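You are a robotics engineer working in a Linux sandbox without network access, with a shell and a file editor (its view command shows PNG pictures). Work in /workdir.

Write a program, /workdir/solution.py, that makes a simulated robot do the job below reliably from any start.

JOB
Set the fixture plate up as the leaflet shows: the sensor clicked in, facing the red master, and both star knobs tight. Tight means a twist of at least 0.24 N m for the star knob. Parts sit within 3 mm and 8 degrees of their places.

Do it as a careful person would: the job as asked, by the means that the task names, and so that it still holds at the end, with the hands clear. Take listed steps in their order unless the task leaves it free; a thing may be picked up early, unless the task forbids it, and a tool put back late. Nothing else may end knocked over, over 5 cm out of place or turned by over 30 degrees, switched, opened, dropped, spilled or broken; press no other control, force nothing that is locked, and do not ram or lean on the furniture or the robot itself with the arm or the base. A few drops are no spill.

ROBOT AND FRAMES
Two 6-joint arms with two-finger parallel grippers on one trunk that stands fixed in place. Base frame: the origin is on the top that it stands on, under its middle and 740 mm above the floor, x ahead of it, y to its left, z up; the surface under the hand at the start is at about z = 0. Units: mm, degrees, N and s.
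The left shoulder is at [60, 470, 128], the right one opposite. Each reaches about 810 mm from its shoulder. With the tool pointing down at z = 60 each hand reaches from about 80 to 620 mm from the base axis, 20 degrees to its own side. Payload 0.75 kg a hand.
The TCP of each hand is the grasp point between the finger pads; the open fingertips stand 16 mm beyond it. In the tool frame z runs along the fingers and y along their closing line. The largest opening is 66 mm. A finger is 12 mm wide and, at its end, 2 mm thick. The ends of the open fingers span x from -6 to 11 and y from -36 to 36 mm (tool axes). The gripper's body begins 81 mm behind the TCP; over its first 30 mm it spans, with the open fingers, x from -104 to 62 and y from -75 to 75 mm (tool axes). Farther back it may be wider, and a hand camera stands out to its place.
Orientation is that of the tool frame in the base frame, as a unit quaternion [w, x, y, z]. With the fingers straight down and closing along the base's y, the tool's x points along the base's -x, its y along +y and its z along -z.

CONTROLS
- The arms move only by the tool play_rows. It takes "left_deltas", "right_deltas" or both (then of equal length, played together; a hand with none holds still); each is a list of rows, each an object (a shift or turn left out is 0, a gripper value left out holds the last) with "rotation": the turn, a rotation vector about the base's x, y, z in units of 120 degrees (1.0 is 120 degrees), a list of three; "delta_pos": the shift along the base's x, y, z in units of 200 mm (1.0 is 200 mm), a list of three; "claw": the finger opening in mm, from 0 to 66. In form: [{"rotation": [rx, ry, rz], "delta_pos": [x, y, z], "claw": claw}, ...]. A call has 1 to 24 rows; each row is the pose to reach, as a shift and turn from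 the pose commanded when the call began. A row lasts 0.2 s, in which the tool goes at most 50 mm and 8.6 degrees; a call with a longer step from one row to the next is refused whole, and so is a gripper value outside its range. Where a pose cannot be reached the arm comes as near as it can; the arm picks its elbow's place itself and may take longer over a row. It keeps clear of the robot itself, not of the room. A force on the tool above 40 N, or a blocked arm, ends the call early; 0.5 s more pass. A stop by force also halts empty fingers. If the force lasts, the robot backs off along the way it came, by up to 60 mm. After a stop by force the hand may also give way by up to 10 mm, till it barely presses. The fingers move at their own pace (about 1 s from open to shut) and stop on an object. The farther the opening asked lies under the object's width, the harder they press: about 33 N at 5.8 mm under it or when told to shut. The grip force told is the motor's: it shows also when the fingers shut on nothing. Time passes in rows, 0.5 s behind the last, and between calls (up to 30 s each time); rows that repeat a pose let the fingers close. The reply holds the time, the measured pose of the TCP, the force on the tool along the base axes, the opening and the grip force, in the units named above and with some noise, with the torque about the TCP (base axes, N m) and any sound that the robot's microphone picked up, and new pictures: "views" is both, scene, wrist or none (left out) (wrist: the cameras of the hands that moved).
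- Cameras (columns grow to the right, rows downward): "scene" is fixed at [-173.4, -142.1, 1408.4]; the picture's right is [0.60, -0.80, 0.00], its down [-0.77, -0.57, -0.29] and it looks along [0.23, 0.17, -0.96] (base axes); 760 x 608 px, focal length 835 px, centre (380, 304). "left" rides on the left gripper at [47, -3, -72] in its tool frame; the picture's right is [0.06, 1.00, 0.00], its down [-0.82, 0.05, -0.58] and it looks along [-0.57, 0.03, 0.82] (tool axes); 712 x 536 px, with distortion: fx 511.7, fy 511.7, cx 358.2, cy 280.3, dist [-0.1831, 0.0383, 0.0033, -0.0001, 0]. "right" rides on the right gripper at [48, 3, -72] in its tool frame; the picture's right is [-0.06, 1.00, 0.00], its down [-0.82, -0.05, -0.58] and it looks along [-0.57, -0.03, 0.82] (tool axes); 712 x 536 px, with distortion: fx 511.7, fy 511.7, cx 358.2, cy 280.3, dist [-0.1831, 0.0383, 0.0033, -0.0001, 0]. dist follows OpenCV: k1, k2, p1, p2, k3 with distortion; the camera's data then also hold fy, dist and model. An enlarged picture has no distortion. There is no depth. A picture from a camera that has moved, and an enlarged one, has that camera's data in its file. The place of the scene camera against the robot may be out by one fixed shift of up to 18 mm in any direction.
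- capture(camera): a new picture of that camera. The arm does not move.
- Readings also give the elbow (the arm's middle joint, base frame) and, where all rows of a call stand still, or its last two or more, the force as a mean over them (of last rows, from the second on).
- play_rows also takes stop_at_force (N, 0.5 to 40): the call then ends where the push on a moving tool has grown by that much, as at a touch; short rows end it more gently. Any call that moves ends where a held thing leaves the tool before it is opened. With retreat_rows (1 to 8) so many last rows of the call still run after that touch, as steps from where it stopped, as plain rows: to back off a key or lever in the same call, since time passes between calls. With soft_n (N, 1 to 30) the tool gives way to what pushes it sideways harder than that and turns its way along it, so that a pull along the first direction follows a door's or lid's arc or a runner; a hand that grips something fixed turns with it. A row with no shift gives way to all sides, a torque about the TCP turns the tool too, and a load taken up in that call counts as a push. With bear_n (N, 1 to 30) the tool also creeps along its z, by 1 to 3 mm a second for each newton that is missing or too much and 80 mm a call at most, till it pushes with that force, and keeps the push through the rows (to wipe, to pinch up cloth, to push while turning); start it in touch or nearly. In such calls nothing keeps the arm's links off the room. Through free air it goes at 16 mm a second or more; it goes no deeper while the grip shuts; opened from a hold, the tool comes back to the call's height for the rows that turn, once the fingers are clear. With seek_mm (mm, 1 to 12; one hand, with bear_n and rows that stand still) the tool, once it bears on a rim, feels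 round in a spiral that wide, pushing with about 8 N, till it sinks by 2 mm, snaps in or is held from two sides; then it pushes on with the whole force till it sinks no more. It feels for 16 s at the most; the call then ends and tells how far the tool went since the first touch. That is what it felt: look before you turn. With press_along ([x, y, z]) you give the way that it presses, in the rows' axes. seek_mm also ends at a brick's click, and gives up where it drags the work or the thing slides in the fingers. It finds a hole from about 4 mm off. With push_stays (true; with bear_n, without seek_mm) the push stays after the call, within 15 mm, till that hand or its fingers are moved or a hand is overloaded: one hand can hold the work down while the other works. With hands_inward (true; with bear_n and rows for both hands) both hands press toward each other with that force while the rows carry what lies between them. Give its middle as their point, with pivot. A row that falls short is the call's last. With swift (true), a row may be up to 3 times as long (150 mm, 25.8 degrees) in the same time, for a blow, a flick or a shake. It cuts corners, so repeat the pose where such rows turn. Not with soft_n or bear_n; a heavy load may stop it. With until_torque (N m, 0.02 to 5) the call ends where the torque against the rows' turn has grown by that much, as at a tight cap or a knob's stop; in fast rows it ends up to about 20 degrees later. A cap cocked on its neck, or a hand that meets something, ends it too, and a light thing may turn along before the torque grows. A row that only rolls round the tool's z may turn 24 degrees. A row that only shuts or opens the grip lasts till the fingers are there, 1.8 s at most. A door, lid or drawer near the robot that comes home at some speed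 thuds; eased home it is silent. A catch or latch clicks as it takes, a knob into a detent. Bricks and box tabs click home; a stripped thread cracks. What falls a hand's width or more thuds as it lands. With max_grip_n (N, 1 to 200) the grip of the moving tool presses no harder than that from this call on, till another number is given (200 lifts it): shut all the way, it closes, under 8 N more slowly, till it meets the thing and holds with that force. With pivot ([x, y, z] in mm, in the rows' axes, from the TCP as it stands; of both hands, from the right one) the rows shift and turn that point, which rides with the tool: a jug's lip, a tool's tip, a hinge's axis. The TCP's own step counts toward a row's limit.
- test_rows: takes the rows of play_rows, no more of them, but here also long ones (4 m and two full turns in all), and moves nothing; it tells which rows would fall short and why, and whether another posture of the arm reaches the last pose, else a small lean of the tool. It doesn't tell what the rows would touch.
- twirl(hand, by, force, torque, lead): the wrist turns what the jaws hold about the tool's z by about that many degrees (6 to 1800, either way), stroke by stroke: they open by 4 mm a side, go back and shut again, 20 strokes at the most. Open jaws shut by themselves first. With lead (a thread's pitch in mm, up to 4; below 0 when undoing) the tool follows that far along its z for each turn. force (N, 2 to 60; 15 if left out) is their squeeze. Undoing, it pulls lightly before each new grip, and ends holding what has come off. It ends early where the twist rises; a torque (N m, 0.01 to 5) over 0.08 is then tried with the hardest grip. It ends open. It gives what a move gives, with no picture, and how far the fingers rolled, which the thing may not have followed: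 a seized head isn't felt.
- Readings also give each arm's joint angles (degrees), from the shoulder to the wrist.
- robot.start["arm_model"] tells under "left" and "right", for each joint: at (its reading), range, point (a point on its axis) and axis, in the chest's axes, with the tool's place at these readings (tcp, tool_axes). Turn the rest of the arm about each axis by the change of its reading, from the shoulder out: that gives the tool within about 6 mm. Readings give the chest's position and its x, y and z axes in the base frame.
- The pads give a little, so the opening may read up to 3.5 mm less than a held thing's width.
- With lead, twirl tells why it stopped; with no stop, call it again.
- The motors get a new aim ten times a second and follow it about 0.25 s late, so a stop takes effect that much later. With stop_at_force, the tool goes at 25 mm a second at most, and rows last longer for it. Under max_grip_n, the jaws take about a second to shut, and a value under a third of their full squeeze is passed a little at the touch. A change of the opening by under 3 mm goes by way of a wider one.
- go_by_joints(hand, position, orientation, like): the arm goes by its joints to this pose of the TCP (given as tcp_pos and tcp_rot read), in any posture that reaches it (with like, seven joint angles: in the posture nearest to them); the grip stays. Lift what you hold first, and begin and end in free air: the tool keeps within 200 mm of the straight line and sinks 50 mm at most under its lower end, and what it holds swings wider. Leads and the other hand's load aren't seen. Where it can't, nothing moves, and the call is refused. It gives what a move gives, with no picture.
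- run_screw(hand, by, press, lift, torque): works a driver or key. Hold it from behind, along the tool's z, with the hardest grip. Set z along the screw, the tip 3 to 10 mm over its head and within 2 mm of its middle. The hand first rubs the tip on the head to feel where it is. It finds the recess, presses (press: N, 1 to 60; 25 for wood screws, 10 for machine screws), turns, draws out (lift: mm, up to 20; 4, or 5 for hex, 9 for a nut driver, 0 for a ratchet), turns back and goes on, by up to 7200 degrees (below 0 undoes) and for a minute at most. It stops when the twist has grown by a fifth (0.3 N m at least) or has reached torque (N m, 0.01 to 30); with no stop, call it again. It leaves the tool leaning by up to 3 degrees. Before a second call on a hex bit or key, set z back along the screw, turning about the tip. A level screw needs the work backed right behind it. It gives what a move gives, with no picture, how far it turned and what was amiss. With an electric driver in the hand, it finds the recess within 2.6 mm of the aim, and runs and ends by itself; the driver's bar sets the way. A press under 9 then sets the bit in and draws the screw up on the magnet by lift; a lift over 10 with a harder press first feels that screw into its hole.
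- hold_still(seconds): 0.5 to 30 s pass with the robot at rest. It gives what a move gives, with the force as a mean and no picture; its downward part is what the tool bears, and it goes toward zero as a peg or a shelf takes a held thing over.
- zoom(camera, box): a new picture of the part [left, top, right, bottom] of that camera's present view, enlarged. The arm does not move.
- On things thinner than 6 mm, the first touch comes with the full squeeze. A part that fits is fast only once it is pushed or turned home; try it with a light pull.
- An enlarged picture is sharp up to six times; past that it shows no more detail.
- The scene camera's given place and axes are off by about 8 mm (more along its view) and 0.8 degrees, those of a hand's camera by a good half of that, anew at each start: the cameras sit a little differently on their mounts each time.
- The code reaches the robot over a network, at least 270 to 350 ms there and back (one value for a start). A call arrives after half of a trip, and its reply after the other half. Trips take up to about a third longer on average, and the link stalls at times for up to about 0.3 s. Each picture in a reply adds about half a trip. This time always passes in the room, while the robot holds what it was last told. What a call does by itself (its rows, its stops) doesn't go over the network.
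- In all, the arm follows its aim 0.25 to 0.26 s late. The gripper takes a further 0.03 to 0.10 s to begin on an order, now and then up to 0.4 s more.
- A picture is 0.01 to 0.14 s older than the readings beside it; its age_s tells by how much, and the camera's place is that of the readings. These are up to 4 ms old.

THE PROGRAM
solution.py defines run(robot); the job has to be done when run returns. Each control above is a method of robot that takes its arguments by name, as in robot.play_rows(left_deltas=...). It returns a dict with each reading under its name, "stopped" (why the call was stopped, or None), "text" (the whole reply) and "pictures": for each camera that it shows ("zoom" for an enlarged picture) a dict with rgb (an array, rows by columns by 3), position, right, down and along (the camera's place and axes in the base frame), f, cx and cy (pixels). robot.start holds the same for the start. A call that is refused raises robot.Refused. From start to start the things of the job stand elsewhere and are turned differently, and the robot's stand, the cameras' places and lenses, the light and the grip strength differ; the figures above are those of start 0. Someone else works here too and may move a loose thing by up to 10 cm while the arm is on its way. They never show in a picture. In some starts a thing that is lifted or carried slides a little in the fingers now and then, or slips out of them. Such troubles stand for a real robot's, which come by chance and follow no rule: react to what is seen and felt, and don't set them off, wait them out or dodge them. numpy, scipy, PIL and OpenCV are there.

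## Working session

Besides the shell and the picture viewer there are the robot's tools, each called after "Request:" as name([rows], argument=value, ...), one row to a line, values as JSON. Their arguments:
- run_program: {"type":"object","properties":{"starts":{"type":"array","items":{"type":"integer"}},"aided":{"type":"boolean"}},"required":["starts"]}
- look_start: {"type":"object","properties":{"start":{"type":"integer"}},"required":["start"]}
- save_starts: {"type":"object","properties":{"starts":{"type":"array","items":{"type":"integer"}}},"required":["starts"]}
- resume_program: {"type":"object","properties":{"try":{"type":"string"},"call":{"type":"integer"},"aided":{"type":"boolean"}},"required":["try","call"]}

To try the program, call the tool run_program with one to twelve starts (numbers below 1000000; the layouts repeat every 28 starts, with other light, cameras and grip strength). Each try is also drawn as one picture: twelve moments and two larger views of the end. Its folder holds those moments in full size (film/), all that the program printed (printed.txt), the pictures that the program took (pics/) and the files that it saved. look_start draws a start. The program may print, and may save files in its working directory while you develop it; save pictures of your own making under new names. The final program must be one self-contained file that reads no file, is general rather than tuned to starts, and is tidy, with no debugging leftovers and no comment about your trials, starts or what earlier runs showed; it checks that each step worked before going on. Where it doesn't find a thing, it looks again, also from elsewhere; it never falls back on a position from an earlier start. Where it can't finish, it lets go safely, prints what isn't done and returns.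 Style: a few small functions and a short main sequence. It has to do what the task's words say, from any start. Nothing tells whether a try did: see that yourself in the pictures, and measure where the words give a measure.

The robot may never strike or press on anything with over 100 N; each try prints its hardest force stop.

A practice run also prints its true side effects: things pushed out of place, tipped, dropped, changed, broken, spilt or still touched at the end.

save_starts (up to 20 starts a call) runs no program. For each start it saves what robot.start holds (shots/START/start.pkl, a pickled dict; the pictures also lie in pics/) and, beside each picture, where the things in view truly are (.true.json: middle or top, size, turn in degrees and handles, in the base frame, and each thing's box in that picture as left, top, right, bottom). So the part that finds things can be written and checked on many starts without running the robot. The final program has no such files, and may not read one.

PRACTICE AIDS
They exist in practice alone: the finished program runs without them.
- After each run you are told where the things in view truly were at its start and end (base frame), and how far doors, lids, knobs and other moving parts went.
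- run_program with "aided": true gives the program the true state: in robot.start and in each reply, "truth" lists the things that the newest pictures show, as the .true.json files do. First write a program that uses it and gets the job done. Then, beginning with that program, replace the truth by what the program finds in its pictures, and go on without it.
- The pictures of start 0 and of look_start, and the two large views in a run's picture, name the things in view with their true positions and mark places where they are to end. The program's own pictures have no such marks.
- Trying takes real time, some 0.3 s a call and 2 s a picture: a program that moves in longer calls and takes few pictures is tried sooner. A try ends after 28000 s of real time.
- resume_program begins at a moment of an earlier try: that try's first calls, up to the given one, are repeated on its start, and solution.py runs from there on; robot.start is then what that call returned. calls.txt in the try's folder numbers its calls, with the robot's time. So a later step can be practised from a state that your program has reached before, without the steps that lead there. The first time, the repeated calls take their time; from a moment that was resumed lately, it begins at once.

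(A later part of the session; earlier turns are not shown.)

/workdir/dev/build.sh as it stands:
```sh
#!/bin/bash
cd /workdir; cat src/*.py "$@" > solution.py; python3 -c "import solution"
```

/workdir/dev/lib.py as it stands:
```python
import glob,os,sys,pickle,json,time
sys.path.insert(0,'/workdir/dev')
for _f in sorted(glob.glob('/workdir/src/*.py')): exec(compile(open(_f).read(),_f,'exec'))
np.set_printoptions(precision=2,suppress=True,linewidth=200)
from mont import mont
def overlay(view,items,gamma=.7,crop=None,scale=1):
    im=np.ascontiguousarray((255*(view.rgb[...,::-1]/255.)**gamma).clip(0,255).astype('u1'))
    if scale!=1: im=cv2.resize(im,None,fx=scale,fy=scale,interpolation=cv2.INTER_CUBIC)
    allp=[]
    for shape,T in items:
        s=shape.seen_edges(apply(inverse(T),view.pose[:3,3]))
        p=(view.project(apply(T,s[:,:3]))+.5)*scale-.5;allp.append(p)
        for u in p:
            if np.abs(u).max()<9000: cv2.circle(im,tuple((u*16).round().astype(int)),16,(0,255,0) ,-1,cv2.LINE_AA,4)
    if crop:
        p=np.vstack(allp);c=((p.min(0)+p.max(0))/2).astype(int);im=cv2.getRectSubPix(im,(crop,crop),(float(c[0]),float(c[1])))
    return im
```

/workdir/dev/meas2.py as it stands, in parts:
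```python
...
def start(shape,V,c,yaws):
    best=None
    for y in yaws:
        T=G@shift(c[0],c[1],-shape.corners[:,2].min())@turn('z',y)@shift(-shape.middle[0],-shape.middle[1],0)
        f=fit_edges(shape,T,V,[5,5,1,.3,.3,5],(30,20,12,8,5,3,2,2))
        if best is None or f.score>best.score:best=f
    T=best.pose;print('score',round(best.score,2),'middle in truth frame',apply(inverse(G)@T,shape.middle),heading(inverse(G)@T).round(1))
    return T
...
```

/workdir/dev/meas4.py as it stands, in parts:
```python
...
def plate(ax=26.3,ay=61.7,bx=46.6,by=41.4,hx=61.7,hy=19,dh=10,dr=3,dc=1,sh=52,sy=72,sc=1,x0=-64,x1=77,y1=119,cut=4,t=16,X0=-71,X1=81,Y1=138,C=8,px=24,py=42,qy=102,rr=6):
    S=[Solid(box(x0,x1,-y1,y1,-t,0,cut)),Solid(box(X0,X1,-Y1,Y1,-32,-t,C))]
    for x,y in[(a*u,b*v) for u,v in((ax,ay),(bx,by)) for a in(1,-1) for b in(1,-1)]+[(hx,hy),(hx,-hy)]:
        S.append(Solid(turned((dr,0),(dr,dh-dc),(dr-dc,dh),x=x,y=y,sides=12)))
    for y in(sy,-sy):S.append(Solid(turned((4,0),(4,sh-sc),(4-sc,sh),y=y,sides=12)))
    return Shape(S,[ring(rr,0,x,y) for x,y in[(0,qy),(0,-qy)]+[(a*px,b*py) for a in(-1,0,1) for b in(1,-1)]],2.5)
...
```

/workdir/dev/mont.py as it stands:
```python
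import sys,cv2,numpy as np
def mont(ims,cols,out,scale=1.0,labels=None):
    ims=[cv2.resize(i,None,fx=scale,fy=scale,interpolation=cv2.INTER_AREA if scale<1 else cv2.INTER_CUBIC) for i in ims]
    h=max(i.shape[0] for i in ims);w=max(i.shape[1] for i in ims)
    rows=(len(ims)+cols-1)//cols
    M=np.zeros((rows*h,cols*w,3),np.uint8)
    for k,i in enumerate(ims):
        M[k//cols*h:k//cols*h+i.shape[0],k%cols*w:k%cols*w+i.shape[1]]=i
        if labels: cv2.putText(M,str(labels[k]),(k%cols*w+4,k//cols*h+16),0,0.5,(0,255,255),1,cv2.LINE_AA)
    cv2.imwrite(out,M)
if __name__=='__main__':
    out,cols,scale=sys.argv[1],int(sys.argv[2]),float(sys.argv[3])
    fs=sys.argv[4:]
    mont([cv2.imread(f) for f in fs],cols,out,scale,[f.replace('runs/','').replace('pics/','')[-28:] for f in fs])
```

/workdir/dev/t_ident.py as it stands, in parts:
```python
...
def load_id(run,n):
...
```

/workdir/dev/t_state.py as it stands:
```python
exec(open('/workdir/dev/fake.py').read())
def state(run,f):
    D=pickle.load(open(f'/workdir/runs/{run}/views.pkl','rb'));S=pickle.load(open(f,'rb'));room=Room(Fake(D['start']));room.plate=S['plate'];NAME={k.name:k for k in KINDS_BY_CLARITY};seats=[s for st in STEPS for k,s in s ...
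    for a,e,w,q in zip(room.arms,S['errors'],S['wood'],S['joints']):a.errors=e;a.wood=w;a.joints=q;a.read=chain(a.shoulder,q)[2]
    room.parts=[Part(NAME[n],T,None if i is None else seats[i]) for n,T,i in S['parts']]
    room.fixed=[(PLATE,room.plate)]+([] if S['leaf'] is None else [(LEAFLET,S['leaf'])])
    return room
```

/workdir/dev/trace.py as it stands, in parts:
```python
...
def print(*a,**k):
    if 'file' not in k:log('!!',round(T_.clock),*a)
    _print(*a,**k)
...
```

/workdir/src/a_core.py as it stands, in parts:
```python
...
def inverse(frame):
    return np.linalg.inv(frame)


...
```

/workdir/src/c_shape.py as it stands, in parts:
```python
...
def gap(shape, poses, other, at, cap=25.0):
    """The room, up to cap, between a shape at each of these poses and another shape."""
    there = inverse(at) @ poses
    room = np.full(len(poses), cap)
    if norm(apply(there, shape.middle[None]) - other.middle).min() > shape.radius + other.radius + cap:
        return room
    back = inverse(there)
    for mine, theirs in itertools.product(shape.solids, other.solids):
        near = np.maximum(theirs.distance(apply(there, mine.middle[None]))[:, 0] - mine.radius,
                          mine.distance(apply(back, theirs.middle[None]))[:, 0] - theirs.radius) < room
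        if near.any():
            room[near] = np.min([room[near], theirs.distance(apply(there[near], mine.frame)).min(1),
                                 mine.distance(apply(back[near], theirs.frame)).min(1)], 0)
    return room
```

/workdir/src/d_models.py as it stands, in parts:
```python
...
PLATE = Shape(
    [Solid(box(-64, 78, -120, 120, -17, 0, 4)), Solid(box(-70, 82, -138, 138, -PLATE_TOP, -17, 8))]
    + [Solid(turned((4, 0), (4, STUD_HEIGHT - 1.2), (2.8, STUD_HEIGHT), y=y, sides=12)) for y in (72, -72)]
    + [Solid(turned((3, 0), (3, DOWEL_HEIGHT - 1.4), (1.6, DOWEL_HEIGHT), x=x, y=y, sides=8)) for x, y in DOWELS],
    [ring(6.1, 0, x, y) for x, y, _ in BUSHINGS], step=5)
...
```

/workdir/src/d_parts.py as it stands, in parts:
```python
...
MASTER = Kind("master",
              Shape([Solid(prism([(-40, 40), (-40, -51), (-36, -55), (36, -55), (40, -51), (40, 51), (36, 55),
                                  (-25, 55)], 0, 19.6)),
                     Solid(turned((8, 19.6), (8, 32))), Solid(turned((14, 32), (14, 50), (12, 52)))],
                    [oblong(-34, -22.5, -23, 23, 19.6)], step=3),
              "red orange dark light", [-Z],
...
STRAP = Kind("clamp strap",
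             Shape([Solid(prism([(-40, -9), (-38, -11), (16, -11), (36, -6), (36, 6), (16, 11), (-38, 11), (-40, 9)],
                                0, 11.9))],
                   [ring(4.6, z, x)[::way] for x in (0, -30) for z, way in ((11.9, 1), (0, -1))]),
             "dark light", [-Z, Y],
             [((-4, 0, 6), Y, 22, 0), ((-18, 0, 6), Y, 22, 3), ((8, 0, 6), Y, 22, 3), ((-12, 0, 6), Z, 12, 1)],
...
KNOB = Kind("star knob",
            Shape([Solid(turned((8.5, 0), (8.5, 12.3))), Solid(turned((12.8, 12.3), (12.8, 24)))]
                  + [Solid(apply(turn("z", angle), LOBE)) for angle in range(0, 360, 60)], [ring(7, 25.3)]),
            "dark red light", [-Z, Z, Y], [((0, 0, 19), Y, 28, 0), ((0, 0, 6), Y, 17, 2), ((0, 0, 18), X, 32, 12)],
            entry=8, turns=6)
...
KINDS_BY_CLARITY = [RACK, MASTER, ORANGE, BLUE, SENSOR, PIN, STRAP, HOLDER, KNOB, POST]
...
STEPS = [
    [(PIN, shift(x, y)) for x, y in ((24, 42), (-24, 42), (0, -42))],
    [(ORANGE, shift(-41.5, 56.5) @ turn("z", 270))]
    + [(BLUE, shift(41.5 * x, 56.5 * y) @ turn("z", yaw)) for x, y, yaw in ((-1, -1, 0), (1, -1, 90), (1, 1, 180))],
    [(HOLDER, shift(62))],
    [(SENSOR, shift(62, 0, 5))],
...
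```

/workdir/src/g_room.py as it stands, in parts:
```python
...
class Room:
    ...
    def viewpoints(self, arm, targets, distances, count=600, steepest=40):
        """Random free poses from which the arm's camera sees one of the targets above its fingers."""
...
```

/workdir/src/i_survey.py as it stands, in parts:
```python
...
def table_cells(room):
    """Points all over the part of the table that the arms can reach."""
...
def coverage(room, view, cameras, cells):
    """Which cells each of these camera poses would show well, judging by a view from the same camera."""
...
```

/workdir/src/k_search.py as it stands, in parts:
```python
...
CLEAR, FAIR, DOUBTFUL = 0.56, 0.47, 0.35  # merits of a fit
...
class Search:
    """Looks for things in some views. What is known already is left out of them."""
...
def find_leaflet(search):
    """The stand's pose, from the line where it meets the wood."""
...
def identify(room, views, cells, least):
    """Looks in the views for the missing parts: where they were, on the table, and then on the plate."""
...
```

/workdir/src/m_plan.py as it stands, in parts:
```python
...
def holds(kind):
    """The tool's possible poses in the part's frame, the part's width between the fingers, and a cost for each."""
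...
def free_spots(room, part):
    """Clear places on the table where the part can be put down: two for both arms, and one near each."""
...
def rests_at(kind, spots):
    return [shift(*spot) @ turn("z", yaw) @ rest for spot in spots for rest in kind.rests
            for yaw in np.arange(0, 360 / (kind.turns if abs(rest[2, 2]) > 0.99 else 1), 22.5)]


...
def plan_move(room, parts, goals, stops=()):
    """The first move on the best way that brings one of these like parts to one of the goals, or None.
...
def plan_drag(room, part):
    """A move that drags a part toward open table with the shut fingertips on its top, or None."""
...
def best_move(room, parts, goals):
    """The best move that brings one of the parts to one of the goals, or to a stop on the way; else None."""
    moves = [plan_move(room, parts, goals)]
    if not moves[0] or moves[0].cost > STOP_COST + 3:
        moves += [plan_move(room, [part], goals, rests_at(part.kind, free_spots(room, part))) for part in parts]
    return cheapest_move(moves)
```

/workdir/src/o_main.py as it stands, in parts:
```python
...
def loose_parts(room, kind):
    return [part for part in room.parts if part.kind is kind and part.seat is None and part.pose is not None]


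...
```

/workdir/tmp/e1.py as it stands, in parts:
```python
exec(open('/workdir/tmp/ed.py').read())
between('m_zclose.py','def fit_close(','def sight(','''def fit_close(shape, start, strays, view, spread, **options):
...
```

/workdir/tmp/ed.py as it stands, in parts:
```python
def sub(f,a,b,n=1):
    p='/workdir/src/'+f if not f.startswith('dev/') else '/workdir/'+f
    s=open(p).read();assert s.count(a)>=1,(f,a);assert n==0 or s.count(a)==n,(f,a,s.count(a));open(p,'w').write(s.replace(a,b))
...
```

```bash
cd /workdir; cat src/n_handle.py src/o_main.py; cat dev/trace.py dev/x_drop.py
```

```text
# ---------------------------------------------------------------- handling parts

DOWN = [0, 0, -1]
KNOB_TWIST = 0.4  # N m
STROKE_DROP = 1  # how far one roll of the wrist runs a knob down its thread
KNOB_OPENING = 44  # lets the fingers pass round its lobes
WRIST_END = 152


def creep(arm, goal, along=-UP, tolerance=0.7):
    """Brings the tool along a line to a goal nearby, in ever shorter steps, as the joints stick and slip."""
    for left in (24, 12, 6, 3, 1.5, 0, 0, 0, 0):
        by, spin = difference(goal, arm.tool)
        to_go = by @ along
        if left < 3 and -2 < to_go < 1 and norm(by - to_go * along) < tolerance and norm(spin) < 2:
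            return
        if not left or left < 0.7 * to_go:
            aim = moved(goal, -along * (left or np.clip(to_go, -2, 0)))
            if left < 3 and norm(spin) < 1.2:
                aim[:3, :3] = arm.tool[:3, :3]
            arm.play(arm.line(aim, 12))


def widest(room, part, tool, width):
    """How far the fingers open beside a part: well clear of it, if the things round it allow."""
    for opening in np.minimum(width + SPARE + np.array([12, 8, 4]), OPEN):
        if room.space(fingers(round(opening)), tool[None], [part], 4)[0] > 3.5:
            return opening
    return min(width + SPARE, OPEN)


def withdraw(arm, start, way):
    """Moves the tool straight out from start. Short first steps take up the joints' friction, which leads it astray."""
    for distance in (6, 6, 8, 12, 20):
        arm.play([moved(start, distance * unit(way))])
    arm.play(arm.line(moved(start, way), 15))


def back_off(arm, tool):
    """Draws the open fingers back along themselves, starting from the given pose."""
    withdraw(arm, tool, -STAND_OFF * tool[:3, 2])


def reach_for(room, move):
    """Brings the open fingers round the part. Gives the pose that the tool is meant to have there."""
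    arm, part = move.arm, move.part
    part.pose, tool = move.start, move.start @ move.way_in
    room.travel(arm, tool @ shift(z=-STAND_OFF), widest(room, part, tool, move.width))
    sight(room, move)
    arm.play(arm.line(part.pose @ move.way_in @ shift(z=-30)))
    sight(room, move)
    tool = part.pose @ move.way_in
    creep(arm, tool, tool[:3, 2])
    return tool


def take(room, move):
    """Picks the part up."""
    arm, part, tool = move.arm, move.part, reach_for(room, move)
    opening = arm.width
    arm.stay(6, 0)
    if not -3.5 < arm.width - move.width < 2:
        width = arm.width
        arm.stay(3, min(opening, OPEN))
        back_off(arm, tool)
        raise Trouble(f"the fingers shut to {width} mm on the {part.kind.name}")
    off = apply(inverse(arm.tool), tool[:3, 3]) * [1, 0, 1]
    arm.load, part.pose = Load(part, shift(*off) @ inverse(move.hold), arm.width), None
    withdraw(arm, arm.tool, 30 * UP)


def line_up(room, move):
    """Brings the load over its end and measures both. Gives the tool's pose with the load at its end."""
    arm, load, height = move.arm, move.arm.load, move.part.kind.entry * move.final + 14
    arm.play(arm.line(raised(move.end, height) @ inverse(load.in_hand)))
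    view = arm.look()
    measure_load(arm, view)
    slip = plate_in(room, view) @ inverse(room.plate) if move.final else np.eye(4)
    tool = move.end @ inverse(load.in_hand)
    if joint_room(arm.joints_for(tool)) < -1 or room.hand_space(tool[None], load.width)[0] < -2.5:
        raise Trouble(f"the {load.part.kind.name} has slid too far in the fingers")
    return slip @ tool


def let_go(room, arm, seated_at=None):
    tool, load, arm.load = arm.tool, arm.load, None
    load.part.pose = load.part.kind.settled(tool @ load.in_hand) if seated_at is None else seated_at
    arm.stay(3, widest(room, load.part, tool, load.width + 1))
    back_off(arm, tool)


def put_down(room, move):
    creep(move.arm, line_up(room, move))
    let_go(room, move.arm)


def press_home(arm, goal):
    """Presses the load into its seat, feeling for the way in if it bears on a rim. Tells whether it got there."""
    part = arm.load.part
    arm.stay(9, bear_n=4, press_along=DOWN)
    for force in (12, 20, 26):
        off = arm.tool[:3, 3] - goal[:3, 3]
        on_rim = off[2] > part.kind.entry - 3
        if norm(off[:2]) > (3 if on_rim else 5) or (on_rim and force > 12):
            break
        seek = {"seek_mm": 3} if on_rim or force == 20 else {}
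        arm.stay(4 if seek else 9, bear_n=force, press_along=DOWN, **seek)
        off = arm.tool[:3, 3] - goal[:3, 3]
        if part.fast or (part.kind is not SENSOR and off[2] < 3 and norm(off[:2]) < 5):
            return True
    return part.fast


def insert(room, move):
    """Sets the load in a little toward the shoulder, since a hand that presses slides away from there."""
    arm, part = move.arm, move.part
    inward = unit((arm.shoulder - move.end[:3, 3]) * [1, 1, 0])
    for _ in range(4):
        goal = line_up(room, move)
        creep(arm, moved(goal, (part.kind.entry + 1.5) * UP + 0.7 * inward), tolerance=0.6)
        if press_home(arm, goal):
            let_go(room, arm, move.end)
            if not part.fast:
                check_seated(room, move)
            return
        withdraw(arm, arm.tool, max(goal[2, 3] + part.kind.entry + 14 - arm.tool[2, 3], 20) * UP)
    raise Trouble(f"the {part.kind.name} does not go in")


def start_thread(room, move):
    """Sets the knob on its stud and turns it till a light pull no longer lifts it."""
    arm = move.arm
    for _ in range(3):
        goal = line_up(room, move)
        creep(arm, raised(goal, KNOB.entry + 1.5))
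        arm.stay(6, bear_n=4, press_along=DOWN)
        begin, axis = arm.joints[5], arm.read[:3, 2]
        if arm.roll(WRIST_END - begin, axis, bear_n=4, press_along=DOWN, until_torque=0.3)["stopped"]:
            arm.roll(begin - arm.joints[5], axis)
        height = arm.tool[2, 3]
        arm.stay(12, bear_n=4, press_along=UP.tolist())
        if arm.tool[2, 3] < height + 6:
            move.part.pose, arm.load = arm.tool @ arm.load.in_hand, None
            return
        arm.roll(begin - arm.joints[5], axis)
    raise Trouble("the star knob does not catch its thread")


def centre_on(arm, middle):
    upright = shift(*middle) @ turn("z", heading(arm.tool @ TOOL_DOWN)) @ TOOL_DOWN
    if np.greater(norm(np.array(difference(upright, arm.tool))), (3.5, 2.5)).any():
        creep(arm, upright, tolerance=3)


def wind_back(arm, middle, axis):
    """Opens the fingers round a knob, and rolls the wrist back by whole lobes."""
    arm.stay(1, KNOB_OPENING, max_grip_n=200)
    if arm.tool[2, 3] < middle[2] - 6:
        centre_on(arm, middle)
    arm.roll(-60 * ((arm.joints[5] + WRIST_END + 10) // 60), axis)
    centre_on(arm, middle)


def turn_knob(move, axis, grip, by, step, torque):
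    """Grips the knob and turns it. Tells whether it withstood that torque."""
    move.arm.stay(2, 0, max_grip_n=grip)
    if move.arm.width < move.width - 6:
        move.part.lose()
        raise Trouble("the fingers miss the star knob on its stud")
    return "torque" in (move.arm.roll(by, axis, step, until_torque=torque)["stopped"] or "")


def tighten(move):
    """Runs a knob down its stud with a light grip. It is tight once it withstands a hard twist twice in a row."""
    arm, knob, tool = move.arm, move.part, move.end @ move.hold
    middle, axis = np.r_[knob.pose[:2, 3], tool[2, 3] + 4], arm.readings_at([tool])[0, :3, 2]
    down, withstood = False, 0
    try:
        for _ in range(16):
            wind_back(arm, middle, axis)
            if down and turn_knob(move, axis, grip=200, by=58, step=2.5, torque=KNOB_TWIST):
                withstood = withstood + 1 if abs(arm.tool[2, 3] - middle[2]) < 6 else 0  # lower, the strap is met
                if withstood == 2:
                    knob.pose, knob.fast = move.end, True
                    return
            else:
                to_go, withstood = knob.pose[2, 3] - move.end[2, 3], 0
                knob.pose = raised(knob.pose, -min(to_go, STROKE_DROP))
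                met = turn_knob(move, axis, grip=12, by=WRIST_END - arm.joints[5], step=20, torque=0.2)
                down = met or to_go < STROKE_DROP
        raise Trouble("the star knob does not get tight")
    finally:
        arm.stay(2, KNOB_OPENING, max_grip_n=200)
        back_off(arm, arm.tool)


def carry_out(room, move):
    """Takes the part, and brings it to its seat or to its stop on the way."""
    arm, part = move.arm, move.part
    screwing = move.final and part.kind is KNOB
    if screwing and is_on_stud(part, move.end):
        reach_for(room, move)
    else:
        if screwing:
            ends = move.end @ turn("z", np.arange(0, 360, 5))
            move.end = ends[np.abs(arm.joints_for(ends @ move.hold)[:, 5] + WRIST_END - 4).argmin()]
        take(room, move)
        room.travel(arm, raised(move.end, part.kind.entry * move.final + 25) @ inverse(arm.load.in_hand))
        (start_thread if screwing else insert if move.final else put_down)(room, move)
    if screwing:
        tighten(move)
        check_seated(room, move)


def drag_clear(room, parts):
    """Drags one of these parts out of its tight spot, if a hand can. They all have to be looked for anew."""
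    move = cheapest_move(plan_drag(room, part) for part in parts)
    if move:
        arm, way = move.arm, move.end[:3, 3] - move.start[:3, 3]
        reach_for(room, move)
        arm.stay(3, 0)
        arm.stay(6, bear_n=4, press_along=DOWN)
        arm.play(arm.line(moved(arm.tool, way), 4), bear_n=4, press_along=DOWN)
        withdraw(arm, arm.tool, STAND_OFF * UP)
    for part in parts:
        part.lose()


def put_aside(room, arm):
    """Puts the load down on a free spot, in the rest that suits the way it is held."""
    part, hold = arm.load.part, inverse(arm.load.in_hand)
    ends = (np.array(rests_at(part.kind, free_spots(room, part)))[:, None] @ part.kind.symmetries).reshape(-1, 4, 4)
    tools = ends @ hold
    costs = posture_costs(arm, tools) + failure_costs(room, raised(tools, 30)) + 99 * (tip_heights(tools, 0) < -1)
    for tool in tools[costs.argsort()[:60]]:
        if room.hand_space(tool[None], arm.load.width + SPARE)[0] > 3 and not is_barred(room, arm, tool, 30):
            room.travel(arm, raised(tool, 30))
            creep(arm, raised(tool, 3))
            arm.stay(5, bear_n=2, press_along=DOWN)
            return let_go(room, arm)
    raise Trouble(f"there is no room to put the {part.kind.name} down")


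# ---------------------------------------------------------------- the job

MOST_TRIES = 18  # for one more part to get into its seat


def open_seats(room, step):
    return [(kind, seat) for kind, seat in step if not any(part.seat is seat for part in room.parts)]


def loose_parts(room, kind):
    return [part for part in room.parts if part.kind is kind and part.seat is None and part.pose is not None]


def make_room(room, parts):
    """A move that takes a loose neighbour away from one of these parts, or None."""
    others = [other for other in room.parts
              if other.seat is None and other.pose is not None and other.kind is not RACK and other not in parts]
    for distance, other in sorted(((min(norm(other.middle - part.middle) for part in parts), other)
                                   for other in others), key=lambda pair: pair[0]):
        if distance < 130:
            spots = [spot for spot in free_spots(room, other) if all(norm(spot - part.middle) > 130 for part in parts)]
            move = plan_move(room, [other], rests_at(other.kind, spots)) if spots else None
            if move:
                move.final = False
                return move
    return None


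def fill_a_seat(room, seats):
    """Brings a part to one of these seats, or a stage nearer to it."""
    kind = seats[0][0]
    seats = [seat for other, seat in seats if other is kind]
    if not loose_parts(room, kind):
        find_missing(room)
    parts = loose_parts(room, kind)
    if not parts:
        raise Impossible(f"a {kind.name} was not found")
    goals = [room.plate @ seat for seat in seats]
    for part, (seat, goal) in itertools.product(parts, zip(seats, goals)):
        if is_in_place(kind, part.pose, goal) and (part.fast or kind not in (SENSOR, KNOB)):
            part.pose, part.seat = goal, seat
            return
        if kind is KNOB and is_on_stud(part, goal):
            parts, goals = [part], [goal]
            break
    move = best_move(room, parts, goals) or make_room(room, parts)
    if not move:
        drag_clear(room, parts)
        raise Trouble(f"no arm could bring a {kind.name} to its seat from where it was")
    carry_out(room, move)
    if move.final:
        seat = min(seats, key=lambda seat: mismatch(kind, room.plate @ seat, move.end)[0])
        move.part.pose, move.part.seat = room.plate @ seat, seat


def recover(room):
    """Frees the hands after a trouble, and looks for what has gone missing."""
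    for arm in room.arms:
        if arm.load:
            put_aside(room, arm)
    find_missing(room)


def set_up(room):
    """Takes the leaflet's steps in their order, and checks each before the next."""
    most_seated, tries, checked, troubled = 0, 0, 0, False
    while tries < MOST_TRIES:
        done = next((i for i, step in enumerate(STEPS) if open_seats(room, step)), len(STEPS))
        try:
            if troubled:
                recover(room)
                troubled = False
            elif done > checked:
                check_step(room)
                checked = done
            elif done < len(STEPS):
                checked = done
                fill_a_seat(room, open_seats(room, STEPS[done]))
            else:
                return
        except Trouble as trouble:
            print(f"Step {min(done + 1, len(STEPS))}: {trouble}.")
            room.failures += [arm.tool for arm in room.arms if arm is room.working]
            troubled = True
        seated = sum(part.seat is not None for part in room.parts)
        most_seated, tries = max(seated, most_seated), 0 if seated > most_seated else tries + 1
    raise Impossible("too much has gone wrong")


def clear_hands(room):
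    for arm in sorted(room.arms, key=lambda arm: arm is not room.working):
        try:
            if arm.load:
                put_aside(room, arm)
            room.park(arm)
        except Trouble as trouble:
            print(f"Clearing the hands: {trouble}.")


def run(robot):
    room = Room(robot)
    try:
        get_bearings(room)
        set_up(room)
    except (Trouble, Impossible) as reason:
        print(f"Stopped: {reason}.")
    clear_hands(room)
    left = [kind.name for step in STEPS for kind, _ in open_seats(room, step)]
    print("Not done: " + ", ".join(left) + "." if left else "The fixture is set up.")

import pickle,time,re,traceback,sys
np.set_printoptions(precision=1,suppress=True,linewidth=200)
class T_: log=None;n=0;ctx=[];room=None;clock=0;calls=0;goal=None;views=[]
def _f(a):
    if isinstance(a,np.ndarray):return '['+' '.join(f'{x:.1f}' for x in a.ravel())+']'
    if isinstance(a,float):return f'{a:.2f}'
    if isinstance(a,str) and '\n' in a:return ' | '.join(l for l in a.split('\n') if not re.match(r'(left_|right_|chest|clock|(left|right) joints allow)',l))
    return str(a)
def save_view(view,items=()):
    T_.n+=1;cv2.imwrite(f'v{T_.n:03d}.png',np.ascontiguousarray(view.rgb[...,::-1]))
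    pickle.dump(dict(pose=view.pose,f=view.f,centre=view.centre,blind=cv2.imencode('.png',view.blind)[1],wood=view.arm.wood,tool=view.arm.tool,opening=view.opening,
        items=[(next((k.name for k in KINDS_BY_CLARITY if k.shape is sh),'plate'),T) for sh,T in items]),open(f'v{T_.n:03d}.pkl','wb'))
    return T_.n
def log(*a,view=None,items=()):
    if T_.log is None:T_.log=open('log.txt','w')
    s=' '.join(map(_f,a))
    if view is not None:s+=f' #{save_view(view,items)}'
    print(s,file=T_.log,flush=True)
def safely(f_,/,*a,**k):
    try:f_(*a,**k)
    except Exception as e:log('TRACE ERROR',repr(e))
def wrapf(name,before=None,after=None,owner=None):
    f=getattr(owner,name) if owner else globals()[name]
    def g(*a,**k):
        T_.ctx.append(name)
        try:
            if before:safely(before,*a,**k)
            r=f(*a,**k)
            if after:safely(after,r,*a,**k)
            return r
        finally:T_.ctx.pop()
    setattr(owner,name,g) if owner else globals().__setitem__(name,g)
def state(room):
    seats=[s for st in STEPS for k,s in st]
    return dict(plate=room.plate,errors=[a.errors for a in room.arms],wood=[a.wood for a in room.arms],joints=[a.joints for a in room.arms],leaf=next((at for sh,at in room.fixed if sh is LEAFLET),None),
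        parts=[(p.kind.name,p.pose,None if p.seat is None else next(i for i,s in enumerate(seats) if s is p.seat)) for p in room.parts])
def dump(room,views,name):
    pickle.dump(dict(state(room),start=dict(room.arms[0].robot.start),
      views=[dict(jpg=cv2.imencode('.png',v.rgb)[1],hand=v.arm.hand,joints=v.joints,opening=v.opening,f=v.f,centre=v.centre,border=cv2.imencode('.png',v.border)[1]) for v in views]),open(name,'wb'))
def _call(r,arm,control,**k):
    T_.clock=r.get('clock',0);T_.calls+=1;force=np.array(r[arm.hand+'_contact_force']);c=T_.ctx[-2] if len(T_.ctx)>1 else ''
    opts={a:b for a,b in k.items() if not a.endswith('deltas') and a not in('press_along','views','hand')}
    rel=difference(arm.tool,T_.goal) if T_.goal is not None else ()
    if opts or r['stopped'] or 'heard' in r['text'] or 'out of reach' in r['text']:log(' ',round(T_.clock),control,opts,*rel,'F',force,*(['T',float(r[arm.hand+'_ft_torque'][2])] if 'turn_knob' in T_.ctx else []),'w',arm.width,'q6',arm.joints[5],r['stopped'],r['text'])
wrapf('call',after=_call,owner=Arm)
def _pr(r,arm,readings,*a,**k):
    if not k:
        by,spin=difference(arm.read,readings[-1])
        if norm(by)>30 or norm(spin)>6:log('  short',by,spin,arm.joints,r['text'])
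wrapf('play_readings',after=_pr,owner=Arm)
def _fc(r,shape,start,strays,view,*a,**k):
    c=T_.ctx[-2];at=T_.goal if c=='plate_in' and T_.goal is not None else start@shift(*shape.middle)
    log(' ',c,r.score,r.samples,*difference(r.pose@inverse(start)@at,at),view=view,items=[(shape,r.pose)])
wrapf('fit_close',after=_fc)
def _fe(r,shape,start,views,*a,**k):
    c=T_.ctx[-2] if len(T_.ctx)>1 else ''
    if c=='sight':log('   alike',r.score)
    if c=='find_where_lost':log('   lost?',r.score,r.samples)
    if c=='check_step':T_.chk.append(f'{r.score:.2f}/{r.samples}')
wrapf('fit_edges',after=_fe)
def _cs(*a):T_.chk=[]
wrapf('check_step',before=_cs,after=lambda r,*a:log('check',*T_.chk))
for n in('sight','measure_load','plate_in','check_seated'):wrapf(n)
def _co(room,m):
    T_.goal=None;log('==',round(T_.clock),m.part.kind.name,m.arm.hand,'final' if m.final else 'STOP',m.cost,m.start[:3,3],round(lean(m.start)),'>',m.end[:3,3],round(lean(m.end)),'tilt',round(180-lean(m.start@m.hold)),round(180-lean(m.end@m.hold)),'w',m.width)
wrapf('carry_out',before=_co)
def _lu(r,*a):T_.goal=r
def _lu0(room,m):T_.goal=m.end@m.hold
wrapf('line_up',before=_lu0,after=_lu)
wrapf('withdraw',before=lambda *a:setattr(T_,'wd',[]),after=lambda r,arm,s,w:log('  withdraw',max(T_.wd),*difference(arm.tool,moved(s,w))[:1]))
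wrapf('play',after=lambda r,arm,tools,*a,**k:T_.ctx[-2:-1]==['withdraw'] and T_.wd.append(round(float(norm((arm.tool-tools[-1])[:2,3])),1)),owner=Arm)
wrapf('creep',after=lambda r,arm,goal,*a,**k:log('  creep',*difference(arm.tool,goal)))
wrapf('take',after=lambda r,room,m:log('  took',m.arm.width,m.arm.load.width))
wrapf('may_go_to',after=lambda r,a,T,o:log('  may',r,round(180-lean(T)),round(heading(T)),T[:3,3],o),owner=Arm);wrapf('start_thread');wrapf('turn_knob');wrapf('drag_clear',before=lambda *a:log('drag_clear'));wrapf('tighten');wrapf('find_where_lost');wrapf('bend_elbow',after=lambda r,a:log('bent',a.joints),owner=Arm);wrapf('put_aside',before=lambda *a:log('put_aside'))
T_.ni=0;T_.ns=0
def _id0(room,views,cells,least):
    T_.ni+=1;T_.miss=room.missing();T_.t=time.process_time();dump(room,views,'views.pkl' if T_.ni==1 else f'views{T_.ni}.pkl')
def _id(r,room,views,cells,least):
    log('identify',T_.ni,round(T_.clock),least,len(views),'views',round(time.process_time()-T_.t),'s',*[p.kind.name.split()[-1]+(' NONE' if p.pose is None else f'{_f(p.middle)}{lean(p.pose):.0f}') for p in T_.miss])
wrapf('identify',before=_id0,after=_id)
def _bm(room,*a):
    T_.ns+=1;pickle.dump(state(room),open(f's{T_.ns:02d}.pkl','wb'))
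wrapf('best_move',before=_bm)
_print=print
def print(*a,**k):
    if 'file' not in k:log('!!',round(T_.clock),*a)
    _print(*a,**k)
_run=run
def run(robot):
    t=time.time()
    try:_run(robot)
    except Exception:log(traceback.format_exc().replace('\n','\r'));raise
    finally:log('end',round(T_.clock),'s sim',T_.calls,'calls',round(time.time()-t),'s real',round(time.process_time()),'cpu')

_line_up=line_up
T_.todrop=None
def line_up(room,move):
    arm=move.arm
    if T_.todrop is None:
        T_.rng=np.random.default_rng(int(abs(room.plate[0,3]*1000)))
        others=[PIN,BLUE,ORANGE,HOLDER,SENSOR,SENSOR,MASTER,STRAP,STRAP,KNOB,KNOB]
        T_.todrop=[POST]*int(T_.rng.random()<.7)+list({others[i] for i in T_.rng.choice(len(others),2,replace=False)})
        log('TODROP',[k.name for k in T_.todrop])
    if move.final and move.part.kind in T_.todrop:
        T_.todrop.remove(move.part.kind)
        arm.play(arm.line(moved(arm.tool,np.r_[T_.rng.uniform(-7,7,2),-T_.rng.uniform(0,12)])))
        print('TEST: letting go of the',move.part.kind.name)
        arm.stay(3,min(arm.width+8,66));arm.stay(5,0)
        arm.load.part.lost_at,arm.load=arm.tool@arm.load.in_hand,None
        arm.stay(3,40);back_off(arm,arm.tool)
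        raise Trouble('it is still between the fingers')
    return _line_up(room,move)
```

```bash
cd /workdir; export OMP_NUM_THREADS=1 OPENBLAS_NUM_THREADS=1; dev/build.sh; cat dev/fake.py | head -30; tail -5 runs/029_start169/log.txt | cut -c1-250; ls runs/029_start169 | grep -v '^v[0-9]' | head -50; cat runs/029_start169/printed.txt | tail; tail -3 runs/029_start169/calls.txt | cut -c1-200
```

```text
exec(open('/workdir/dev/lib.py').read())
class Fake:
    def __init__(s,start): s.start=start
    def test_rows(s,**k): return dict(text='')
def load(run):
    D=pickle.load(open(f'/workdir/runs/{run}/views.pkl','rb'));room=Room(Fake(D['start']));room.plate=D['plate']
    for a,e in zip(room.arms,D['errors']):a.errors=e
    V=[]
    for d in D['views']:
        v=View(dict(rgb=cv2.imdecode(d['jpg'],1),f=d['f'],cx=d['centre'][0]+.5,cy=d['centre'][1]+.5),None);v.border=cv2.imdecode(d['border'],0)
        v.arm=room.arms[HANDS.index(d['hand'])];v.joints=d['joints'];v.opening=d['opening'];V.append(place_view(v))
    return room,V
  1424 play_rows {'bear_n': 12} [0.9 -3.9 0.3] [-1.3 0.4 0.2] F [-4.3 10.7 12.8] w 16.40 q6 53.06 None 
  withdraw 13.50 [0.3 0.4 1.1]
  plate_in 0.58 241 [-0.4 0.4 0.2] [-0.1 -0.1 -0.0] #78
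  check_seated 0.65 70 [0.4 0.3 0.0] [0.4 0.0 -0.2] #79
check 0.70/96 0.75/96 0.73/118 0.72/389 0.85/412 0.84/497 0.82/378 0.73/438 0.74/284 0.70/219
calls.txt
film.png
log.txt
printed.txt
s01.pkl
s02.pkl
s03.pkl
s04.pkl
s05.pkl
s06.pkl
s07.pkl
s08.pkl
s09.pkl
s10.pkl
s11.pkl
s12.pkl
s13.pkl
s14.pkl
s15.pkl
s16.pkl
s17.pkl
solution.py
views.pkl
views2.pkl
views3.pkl
views4.pkl
views5.pkl
Step 1: the rest pin has slid too far in the fingers.
Step 1: the rest pin is not seen where it was.
TEST: letting go of the heel post
Step 5: the heel post has left the left hand.
736 1442.6 s play_rows
737 1444.2 s play_rows
738 1445.3 s play_rows
```

```bash
cd /workdir; export OMP_NUM_THREADS=1 OPENBLAS_NUM_THREADS=1; cat dev/lib.py | head; cat > tmp/mem1.py <<'E'
exec(open('/workdir/dev/t_state.py').read())
import resource,time,tracemalloc
def rss():return resource.getrusage(resource.RUSAGE_SELF).ru_maxrss/1024
room=state('029_start169','/workdir/runs/029_start169/s17.pkl')
print('rss',rss())
tracemalloc.start()
for k in KINDS_BY_CLARITY[1:]:
    tracemalloc.reset_peak();t=time.time();h=holds(k);print(k.name,len(h[0]),round(tracemalloc.get_traced_memory()[1]/1e6),'MB',round(time.time()-t,1),'s',rss())
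for k in (MASTER,STRAP,KNOB):
    seats=[s for st in STEPS for kk,s in st if kk is k]
    tracemalloc.reset_peak();t=time.time();m=best_move(room,loose_parts(room,k),[room.plate@s for s in seats]);print(k.name,m and m.cost,round(tracemalloc.get_traced_memory()[1]/1e6),'MB',round(time.time()-t,1),'s',rss())
E
python3 tmp/mem1.py; dmesg 2>/dev/null | tail -5; cat /sys/fs/cgroup/memory.max /sys/fs/cgroup/memory.events 2>/dev/null; ulimit -a | head -20
```

```text
import glob,os,sys,pickle,json,time
sys.path.insert(0,'/workdir/dev')
for _f in sorted(glob.glob('/workdir/src/*.py')): exec(compile(open(_f).read(),_f,'exec'))
np.set_printoptions(precision=2,suppress=True,linewidth=200)
from mont import mont
def overlay(view,items,gamma=.7,crop=None,scale=1):
    im=np.ascontiguousarray((255*(view.rgb[...,::-1]/255.)**gamma).clip(0,255).astype('u1'))
    if scale!=1: im=cv2.resize(im,None,fx=scale,fy=scale,interpolation=cv2.INTER_CUBIC)
    allp=[]
    for shape,T in items:
rss 122.04296875
master 2713 557 MB 1.5 s 671.09765625
orange corner locator 1676 25 MB 0.4 s 671.09765625
blue corner locator 1778 29 MB 0.3 s 671.09765625
sensor 2400 88 MB 0.3 s 671.09765625
rest pin 488 50 MB 0.1 s 671.09765625
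clamp strap 1920 67 MB 0.2 s 671.09765625
sensor holder 960 24 MB 0.1 s 671.09765625
star knob 502 28 MB 0.2 s 671.09765625
heel post 480 143 MB 0.1 s 671.09765625
master 0.04942184602411974 6 MB 0.1 s 671.09765625
clamp strap 2.0864588830611566 5 MB 0.2 s 671.09765625
star knob 0.04942184602411974 7 MB 0.3 s 671.09765625
real-time non-blocking time  (microseconds, -R) unlimited
core file size              (blocks, -c) 0
data seg size               (kbytes, -d) unlimited
scheduling priority                 (-e) 0
file size                   (blocks, -f) unlimited
pending signals                     (-i) 15872
max locked memory           (kbytes, -l) 8192
max memory size             (kbytes, -m) unlimited
open files                          (-n) 20000
pipe size                (512 bytes, -p) 8
POSIX message queues         (bytes, -q) 819200
real-time priority                  (-r) 0
stack size                  (kbytes, -s) 8192
cpu time                   (seconds, -t) unlimited
max user processes                  (-u) 15872
virtual memory              (kbytes, -v) unlimited
file locks                          (-x) unlimited
```

```bash
cd /workdir; export OMP_NUM_THREADS=1 OPENBLAS_NUM_THREADS=1; cat tmp/ed.py; python3 - <<'E'
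exec(open('/workdir/tmp/ed.py').read())
sub('c_shape.py','''    there = inverse(at) @ poses
    room = np.full(len(poses), cap)
''','''    if len(poses) > 300:  # in halves, to spare memory
        return np.concatenate([gap(shape, half, other, at, cap) for half in np.array_split(poses, 2)])
    there = inverse(at) @ poses
    room = np.full(len(poses), cap)
''')
E
python3 tmp/mem1.py; cat dev/t_ident.py; cat dev/smoke.py
```

```text
def sub(f,a,b,n=1):
    p='/workdir/src/'+f if not f.startswith('dev/') else '/workdir/'+f
    s=open(p).read();assert s.count(a)>=1,(f,a);assert n==0 or s.count(a)==n,(f,a,s.count(a));open(p,'w').write(s.replace(a,b))
def between(f,a,b,new):
    p='/workdir/src/'+f;s=open(p).read();i=s.index(a);j=s.index(b,i) if b else len(s);open(p,'w').write(s[:i]+new+s[j:])
rss 122.01953125
master 2713 27 MB 1.1 s 140.55859375
orange corner locator 1676 9 MB 0.4 s 140.55859375
blue corner locator 1778 9 MB 0.4 s 140.55859375
sensor 2400 13 MB 0.3 s 140.55859375
rest pin 488 50 MB 0.1 s 160.90234375
clamp strap 1920 13 MB 0.3 s 160.90234375
sensor holder 960 13 MB 0.1 s 160.90234375
star knob 502 28 MB 0.2 s 160.90234375
heel post 480 73 MB 0.2 s 200.75
master 0.04942184602411974 6 MB 0.1 s 200.75
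clamp strap 2.0864588830611566 5 MB 0.2 s 200.75
star knob 0.04942184602411974 7 MB 0.3 s 200.75
exec(open('/workdir/dev/truth.py').read())
NAME={k.name:k for k in KINDS_BY_CLARITY};SEATS=[s for st in STEPS for k,s in st]
def load_id(run,n):
    D=pickle.load(open(f'/workdir/runs/{run}/views{n if n>1 else ""}.pkl','rb'));room=Room(Fake(D['start']));room.plate=D['plate']
    for a,e,w in zip(room.arms,D['errors'],D['wood']):a.errors=e;a.wood=w
    V=[]
    for d in D['views']:
        v=View(dict(rgb=cv2.imdecode(d['jpg'],1),f=d['f'],cx=d['centre'][0]+.5,cy=d['centre'][1]+.5),None);v.border=cv2.imdecode(d['border'],0)
        v.arm=room.arms[HANDS.index(d['hand'])];v.joints=d['joints'];v.opening=d['opening'];V.append(place_view(v))
    room.parts=[Part(NAME[n],T,None if i is None else SEATS[i]) for n,T,i in D['parts']]
    room.fixed=[(PLATE,room.plate)]+([] if D['leaf'] is None else [(LEAFLET,D['leaf'])])
    return room,V
def crops(s,P,n=5,size=110):
    ims=[]
    for i in s.best_views(P,n):
        v=s.views[i];x,y=v.project(P);cr=lambda im:cv2.resize(cv2.getRectSubPix(im,(size,size),(float(x),float(y))),(165,165),interpolation=cv2.INTER_NEAREST)
        ims.append(np.hstack([cr(np.ascontiguousarray(v.rgb[...,::-1])),cr(PAL[s.maps[i]])]))
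    return np.hstack(ims+[np.zeros((165,330,3),'u1')]*(n-len(ims)))
"""Runs solution.py's set_up on an ideal fake robot from a run's first state. usage: smoke.py run [sNN]"""
import sys,os,pickle,tempfile
run_=sys.argv[1];sn=sys.argv[2] if len(sys.argv)>2 else 's01'
src=open('/workdir/solution.py').read();os.chdir('/workdir/tmp');os.makedirs('smoke_'+run_,exist_ok=True);os.chdir('smoke_'+run_)
exec(compile(src,'solution.py','exec'))
D=pickle.load(open(f'/workdir/runs/{run_}/views.pkl','rb'));S=pickle.load(open(f'/workdir/runs/{run_}/{sn}.pkl','rb'))
class Ideal:
    class Refused(Exception):pass
    def __init__(s):
        s.start=D['start'];s.T={h:read_pose(s.start,h) for h in HANDS};s.w={h:66. for h in HANDS};s.clock=0;s.grip=20;s.move=None
    def reply(s,text='',stopped=None):
        r=dict(text=text,stopped=stopped,clock=s.clock,pictures={})
        for h in HANDS:
            r[h+'_tcp_pos']=s.T[h][:3,3];r[h+'_tcp_rot']=np.roll(Rotation.from_matrix(s.T[h][:3,:3]).as_quat(),1);r[h+'_width']=s.w[h];r[h+'_contact_force']=[0,0,0];r[h+'_ft_torque']=[0,0,0]
            C=s.T[h]@room.arms[HANDS.index(h)].mount
            r['pictures'][h]=dict(s.start['pictures'][h],position=C[:3,3],right=C[:3,0],down=C[:3,1],along=C[:3,2])
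        return r
    def test_rows(s,**k):return s.reply()
    def hold_still(s,**k):return s.reply()
    def twirl(s,**k):s.clock+=30;s.w[k['hand']]=64;return s.reply(stopped='the twist at the wrist rose to the torque asked for')
    def go_by_joints(s,hand,position,orientation,like=None):
        s.T[hand]=read_pose({hand+'_tcp_pos':position,hand+'_tcp_rot':orientation},hand);return s.reply()
    def play_rows(s,**k):
        h=next(h for h in HANDS if h+'_deltas' in k);rows=k[h+'_deltas'];T=last=s.T[h];arm=room.arms[HANDS.index(h)];text=''
        if not 1<=len(rows)<=24:raise s.Refused('rows')
        json.dumps(k)
        for r in rows:
            N=moved(T,np.array(r['delta_pos'])*200,np.array(r['rotation'])*120);by,spin=difference(N,last);last=N
            if norm(by)>50 or norm(spin)>(24 if abs(unit(spin)@N[:3,2])>.99 else 8.6):raise s.Refused(f'step {by} {spin}')
            if 'claw' in r:
                assert 0<=r['claw']<=66;s.w[h]=r['claw'] if r['claw']>0 else s.move.width-1
        s.T[h]=last;s.clock+=.9+.2*len(rows)
        if 'bear_n' in k and k['press_along'][2]<0 and arm.load and s.move.final:
            z=(s.move.end@inverse(arm.load.in_hand))[2,3]+(7 if arm.load.part.kind is KNOB else 0);s.T[h]=raised(last,z-arm.tool[2,3])
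            if k['bear_n']>8 and arm.load.part.kind is SENSOR:text='heard: snap'
        return s.reply(text,'the torque grew by the amount asked' if k.get('until_torque',0)>.35 else None)
import json
robot=Ideal();room=Room(robot);room.plate=S['plate'];NAME={k.name:k for k in KINDS_BY_CLARITY};seats=[s for st in STEPS for k,s in st]
for a,e,w in zip(room.arms,S['errors'],S['wood']):a.errors=e;a.wood=w
room.parts=[Part(NAME[n],T,None if i is None else seats[i]) for n,T,i in S['parts']]
room.fixed=[(PLATE,room.plate)]+([] if S['leaf'] is None else [(LEAFLET,S['leaf'])])
def fit_edges(shape,start,*a,**k):return Fit(start,.7,100)
def save_view(*a):return 0
def likeness(kind,fit,views):return fit.score
_co_=carry_out
def carry_out(room,move):robot.move=move;_co_(room,move)
def get_bearings(room):
    for a in room.arms:room.park(a);room.look_from(a,a.tool)
Room=lambda robot:room
run(robot)
```

```bash
cd /workdir; export OMP_NUM_THREADS=1 OPENBLAS_NUM_THREADS=1; cat > tmp/mem2.py <<'E'
exec(open('/workdir/dev/t_ident.py').read())
exec(open('/workdir/dev/t_state.py').read().split('\n',1)[1])
import resource,time,tracemalloc
def rss():return round(resource.getrusage(resource.RUSAGE_SELF).ru_maxrss/1024)
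def M(name,f):
    tracemalloc.reset_peak();b=tracemalloc.get_traced_memory()[0];t=time.time();r=f();c,p=tracemalloc.get_traced_memory();print(name,'peak',round((p-b)/1e6),'kept',round((c-b)/1e6),'MB',round(time.time()-t,1),'s',rss(),flush=True);return r
room=state('029_start169','/workdir/runs/029_start169/s01.pkl')
tracemalloc.start()
for k in KINDS_BY_CLARITY[1:]:
    holds(k)
    seats=[s for st in STEPS for kk,s in st if kk is k];p=loose_parts(room,k)[0]
    M(k.name,lambda:plan_move(room,[p],[room.plate@s for s in seats],rests_at(k,free_spots(room,p))))
M('drag',lambda:plan_drag(room,p))
room,V=M('load',lambda:load_id('029_start169',1));print(len(V))
for a in room.arms:a.open_view=next(v for v in V if v.arm is a)
cells=table_cells(room)
M('identify',lambda:identify(room,V,cells,FAIR))
arm=room.arms[0]
tools=M('viewpoints',lambda:room.viewpoints(arm,cells,(300,420),2000,35))
M('coverage',lambda:coverage(room,arm.open_view,tools@arm.mount,cells))
M('leaflet',lambda:find_leaflet(Search(V, room.robot_parts + [(PLATE, room.plate)])))
E
python3 tmp/mem2.py
```

```text
master peak 88 kept 0 MB 0.5 s 195
orange corner locator peak 122 kept 0 MB 0.6 s 228
blue corner locator peak 132 kept 0 MB 0.6 s 241
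sensor peak 169 kept 0 MB 0.9 s 276
rest pin peak 130 kept 0 MB 3.7 s 276
clamp strap peak 48 kept 0 MB 0.3 s 276
sensor holder peak 79 kept 0 MB 0.4 s 276
star knob peak 45 kept 0 MB 0.4 s 276
heel post peak 219 kept 1 MB 0.9 s 326
drag peak 1 kept 0 MB 0.1 s 326
load peak 138 kept 114 MB 0.5 s 326
46
identify peak 63 kept 22 MB 22.4 s 326
viewpoints peak 2 kept 0 MB 0.0 s 326
coverage peak 39 kept 0 MB 0.5 s 326
leaflet peak 33 kept 0 MB 0.3 s 326
```

```bash
cd /workdir; for r in 171 172 182; do echo "=== $r"; grep -nE '^(!!|identify|TODROP|end|drag_clear|put_aside)' runs/029_start$r/log.txt | cut -c1-170 | tail -22; done; cat dev/truth.py | head -40
```

```text
=== 171
1:identify 1 261 0.47 45 views 54 s pin[407.6 208.9 12.0]0 pin[154.9 60.3 12.0]0 pin[184.8 492.9 12.0]0 locator[105.9 82.6 12.0]0 locator[462.0 16.2 12.0]0 locator[397.1 
2:identify 2 402 0.35 68 views 29 s knob[35.6 -235.5 12.0]0
10:TODROP ['heel post', 'clamp strap']
193:!! 1100 TEST: letting go of the heel post
194:!! 1102 Step 5: the heel post has left the left hand.
198:identify 3 1112 0.56 2 views 1 s post NONE
202:identify 4 1130 0.47 5 views 1 s post NONE
206:identify 5 1246 0.47 27 views 8 s post NONE
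210:identify 6 1373 0.35 49 views 12 s post NONE
228:identify 7 1492 0.56 2 views 1 s post NONE
232:identify 8 1531 0.47 5 views 2 s post NONE
236:identify 9 1727 0.47 28 views 10 s post NONE
240:identify 10 1898 0.35 48 views 15 s post NONE
241:!! 1898 Stopped: a heel post was not found.
242:!! 1940 Not done: heel post, master, clamp strap, clamp strap, star knob, star knob.
243:end 1940 s sim 804 calls 3114 s real 318 cpu
=== 172
188:!! 1091 TEST: letting go of the heel post
189:!! 1093 Step 5: the heel post has left the left hand.
193:identify 4 1117 0.56 2 views 1 s post NONE
197:identify 5 1137 0.47 4 views 4 s post NONE
201:identify 6 1257 0.47 26 views 15 s post NONE
205:identify 7 1375 0.35 47 views 28 s post NONE
215:!! 1438 Step 5: the left arm was stopped: stopped in row 1 (left hand): the force on the tool passed its limit at 41 N (the readings are from after the stop); the com
216:put_aside
224:identify 8 1511 0.56 2 views 1 s post NONE
228:identify 9 1542 0.47 4 views 3 s post[110.0 17.5 9.0]90
232:!! 1585 Step 5: the heel post is not seen where it was.
236:identify 10 1607 0.56 2 views 2 s post NONE
240:identify 11 1648 0.47 4 views 3 s post NONE
244:identify 12 1847 0.47 28 views 11 s post NONE
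248:identify 13 2004 0.35 45 views 16 s post NONE
268:identify 14 2174 0.56 2 views 3 s post NONE
272:identify 15 2222 0.47 4 views 3 s post NONE
276:identify 16 2375 0.47 25 views 16 s post NONE
280:identify 17 2567 0.35 46 views 23 s post NONE
281:!! 2567 Stopped: a heel post was not found.
282:!! 2610 Not done: heel post, master, clamp strap, clamp strap, star knob, star knob.
283:end 2610 s sim 953 calls 3927 s real 429 cpu
=== 182
1:identify 1 248 0.47 44 views 33 s pin[287.3 164.3 12.0]0 pin[427.8 10.0 12.0]0 pin[393.2 299.0 12.0]180 locator[419.2 126.2 12.0]0 locator[250.7 490.8 12.0]0 locator[42
8:TODROP ['heel post', 'clamp strap', 'sensor']
159:!! 937 TEST: letting go of the sensor
160:!! 938 Step 4: the sensor has left the left hand.
164:identify 2 955 0.56 2 views 1 s sensor NONE
168:identify 3 994 0.47 4 views 1 s sensor NONE
172:identify 4 1098 0.47 26 views 6 s sensor NONE
176:identify 5 1216 0.35 48 views 11 s sensor NONE
180:identify 6 1259 0.56 2 views 1 s sensor NONE
184:identify 7 1269 0.47 4 views 1 s sensor NONE
188:identify 8 1376 0.47 26 views 9 s sensor NONE
192:identify 9 1478 0.35 47 views 13 s sensor NONE
193:!! 1478 Stopped: a sensor was not found.
194:!! 1503 Not done: sensor, heel post, heel post, master, clamp strap, clamp strap, star knob, star knob.
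195:end 1503 s sim 693 calls 2480 s real 220 cpu
exec(open('/workdir/dev/fake.py').read())
KINDS={'rest pin':PIN,'heel post':POST,'orange corner locator':ORANGE,'blue corner locator':BLUE,'sensor holder':HOLDER,'part sensor':SENSOR,'setting master':MASTER,'clamp strap':STRAP,'star knob':KNOB,'pin rack':RACK}
YAW0={HOLDER:90,SENSOR:90,MASTER:90}
def truth(start):
    out={}
    for s in(start%28,start%28+28):
      for cam in('scene','left','right'):
        f=f'/workdir/shots/{s}/pics/000_{cam}.true.json'
        if os.path.exists(f):
            for t in json.load(open(f))['things']:out[(t['name'],round(t['centre'][0]/4),round(t['centre'][1]/4))]=t
    return list(out.values())
def loadcal(run):
    D=pickle.load(open(f'/workdir/runs/{run}/views.pkl','rb'))
    if len(D['errors'][0])<len(NO_ERRORS):
        D['errors']=[np.r_[e,0,0] for e in D['errors']];pickle.dump(D,open(f'/workdir/runs/{run}/views.pkl','wb'))
        room,V=load(run);c=Calibration(room);c.guess=np.r_[room.plate[:2,3],heading(room.plate),D['errors'][0],D['errors'][1]];so=c.solve;c.solve=lambda:0
        for v in V[:24]:c.add(v)
        so();D['errors']=[a.errors for a in room.arms];D['plate']=room.plate;pickle.dump(D,open(f'/workdir/runs/{run}/views.pkl','wb'))
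    return load(run)
RUNS=['013_start5','013_start13','014_start0','014_start3','014_start7','014_start30','014_start37','014_start42']
PAL=np.array([(60,0,60),(110,150,190),(0,230,255),(0,120,255),(0,0,220),(0,200,0),(255,80,0),(20,20,20),(255,255,255)],'u1')
def prep(run):
    room,V=loadcal(run)
    for a in room.arms:a.wood=wood_chroma([v for v in V if v.arm is a],table_cells(room))
    return room,V
```

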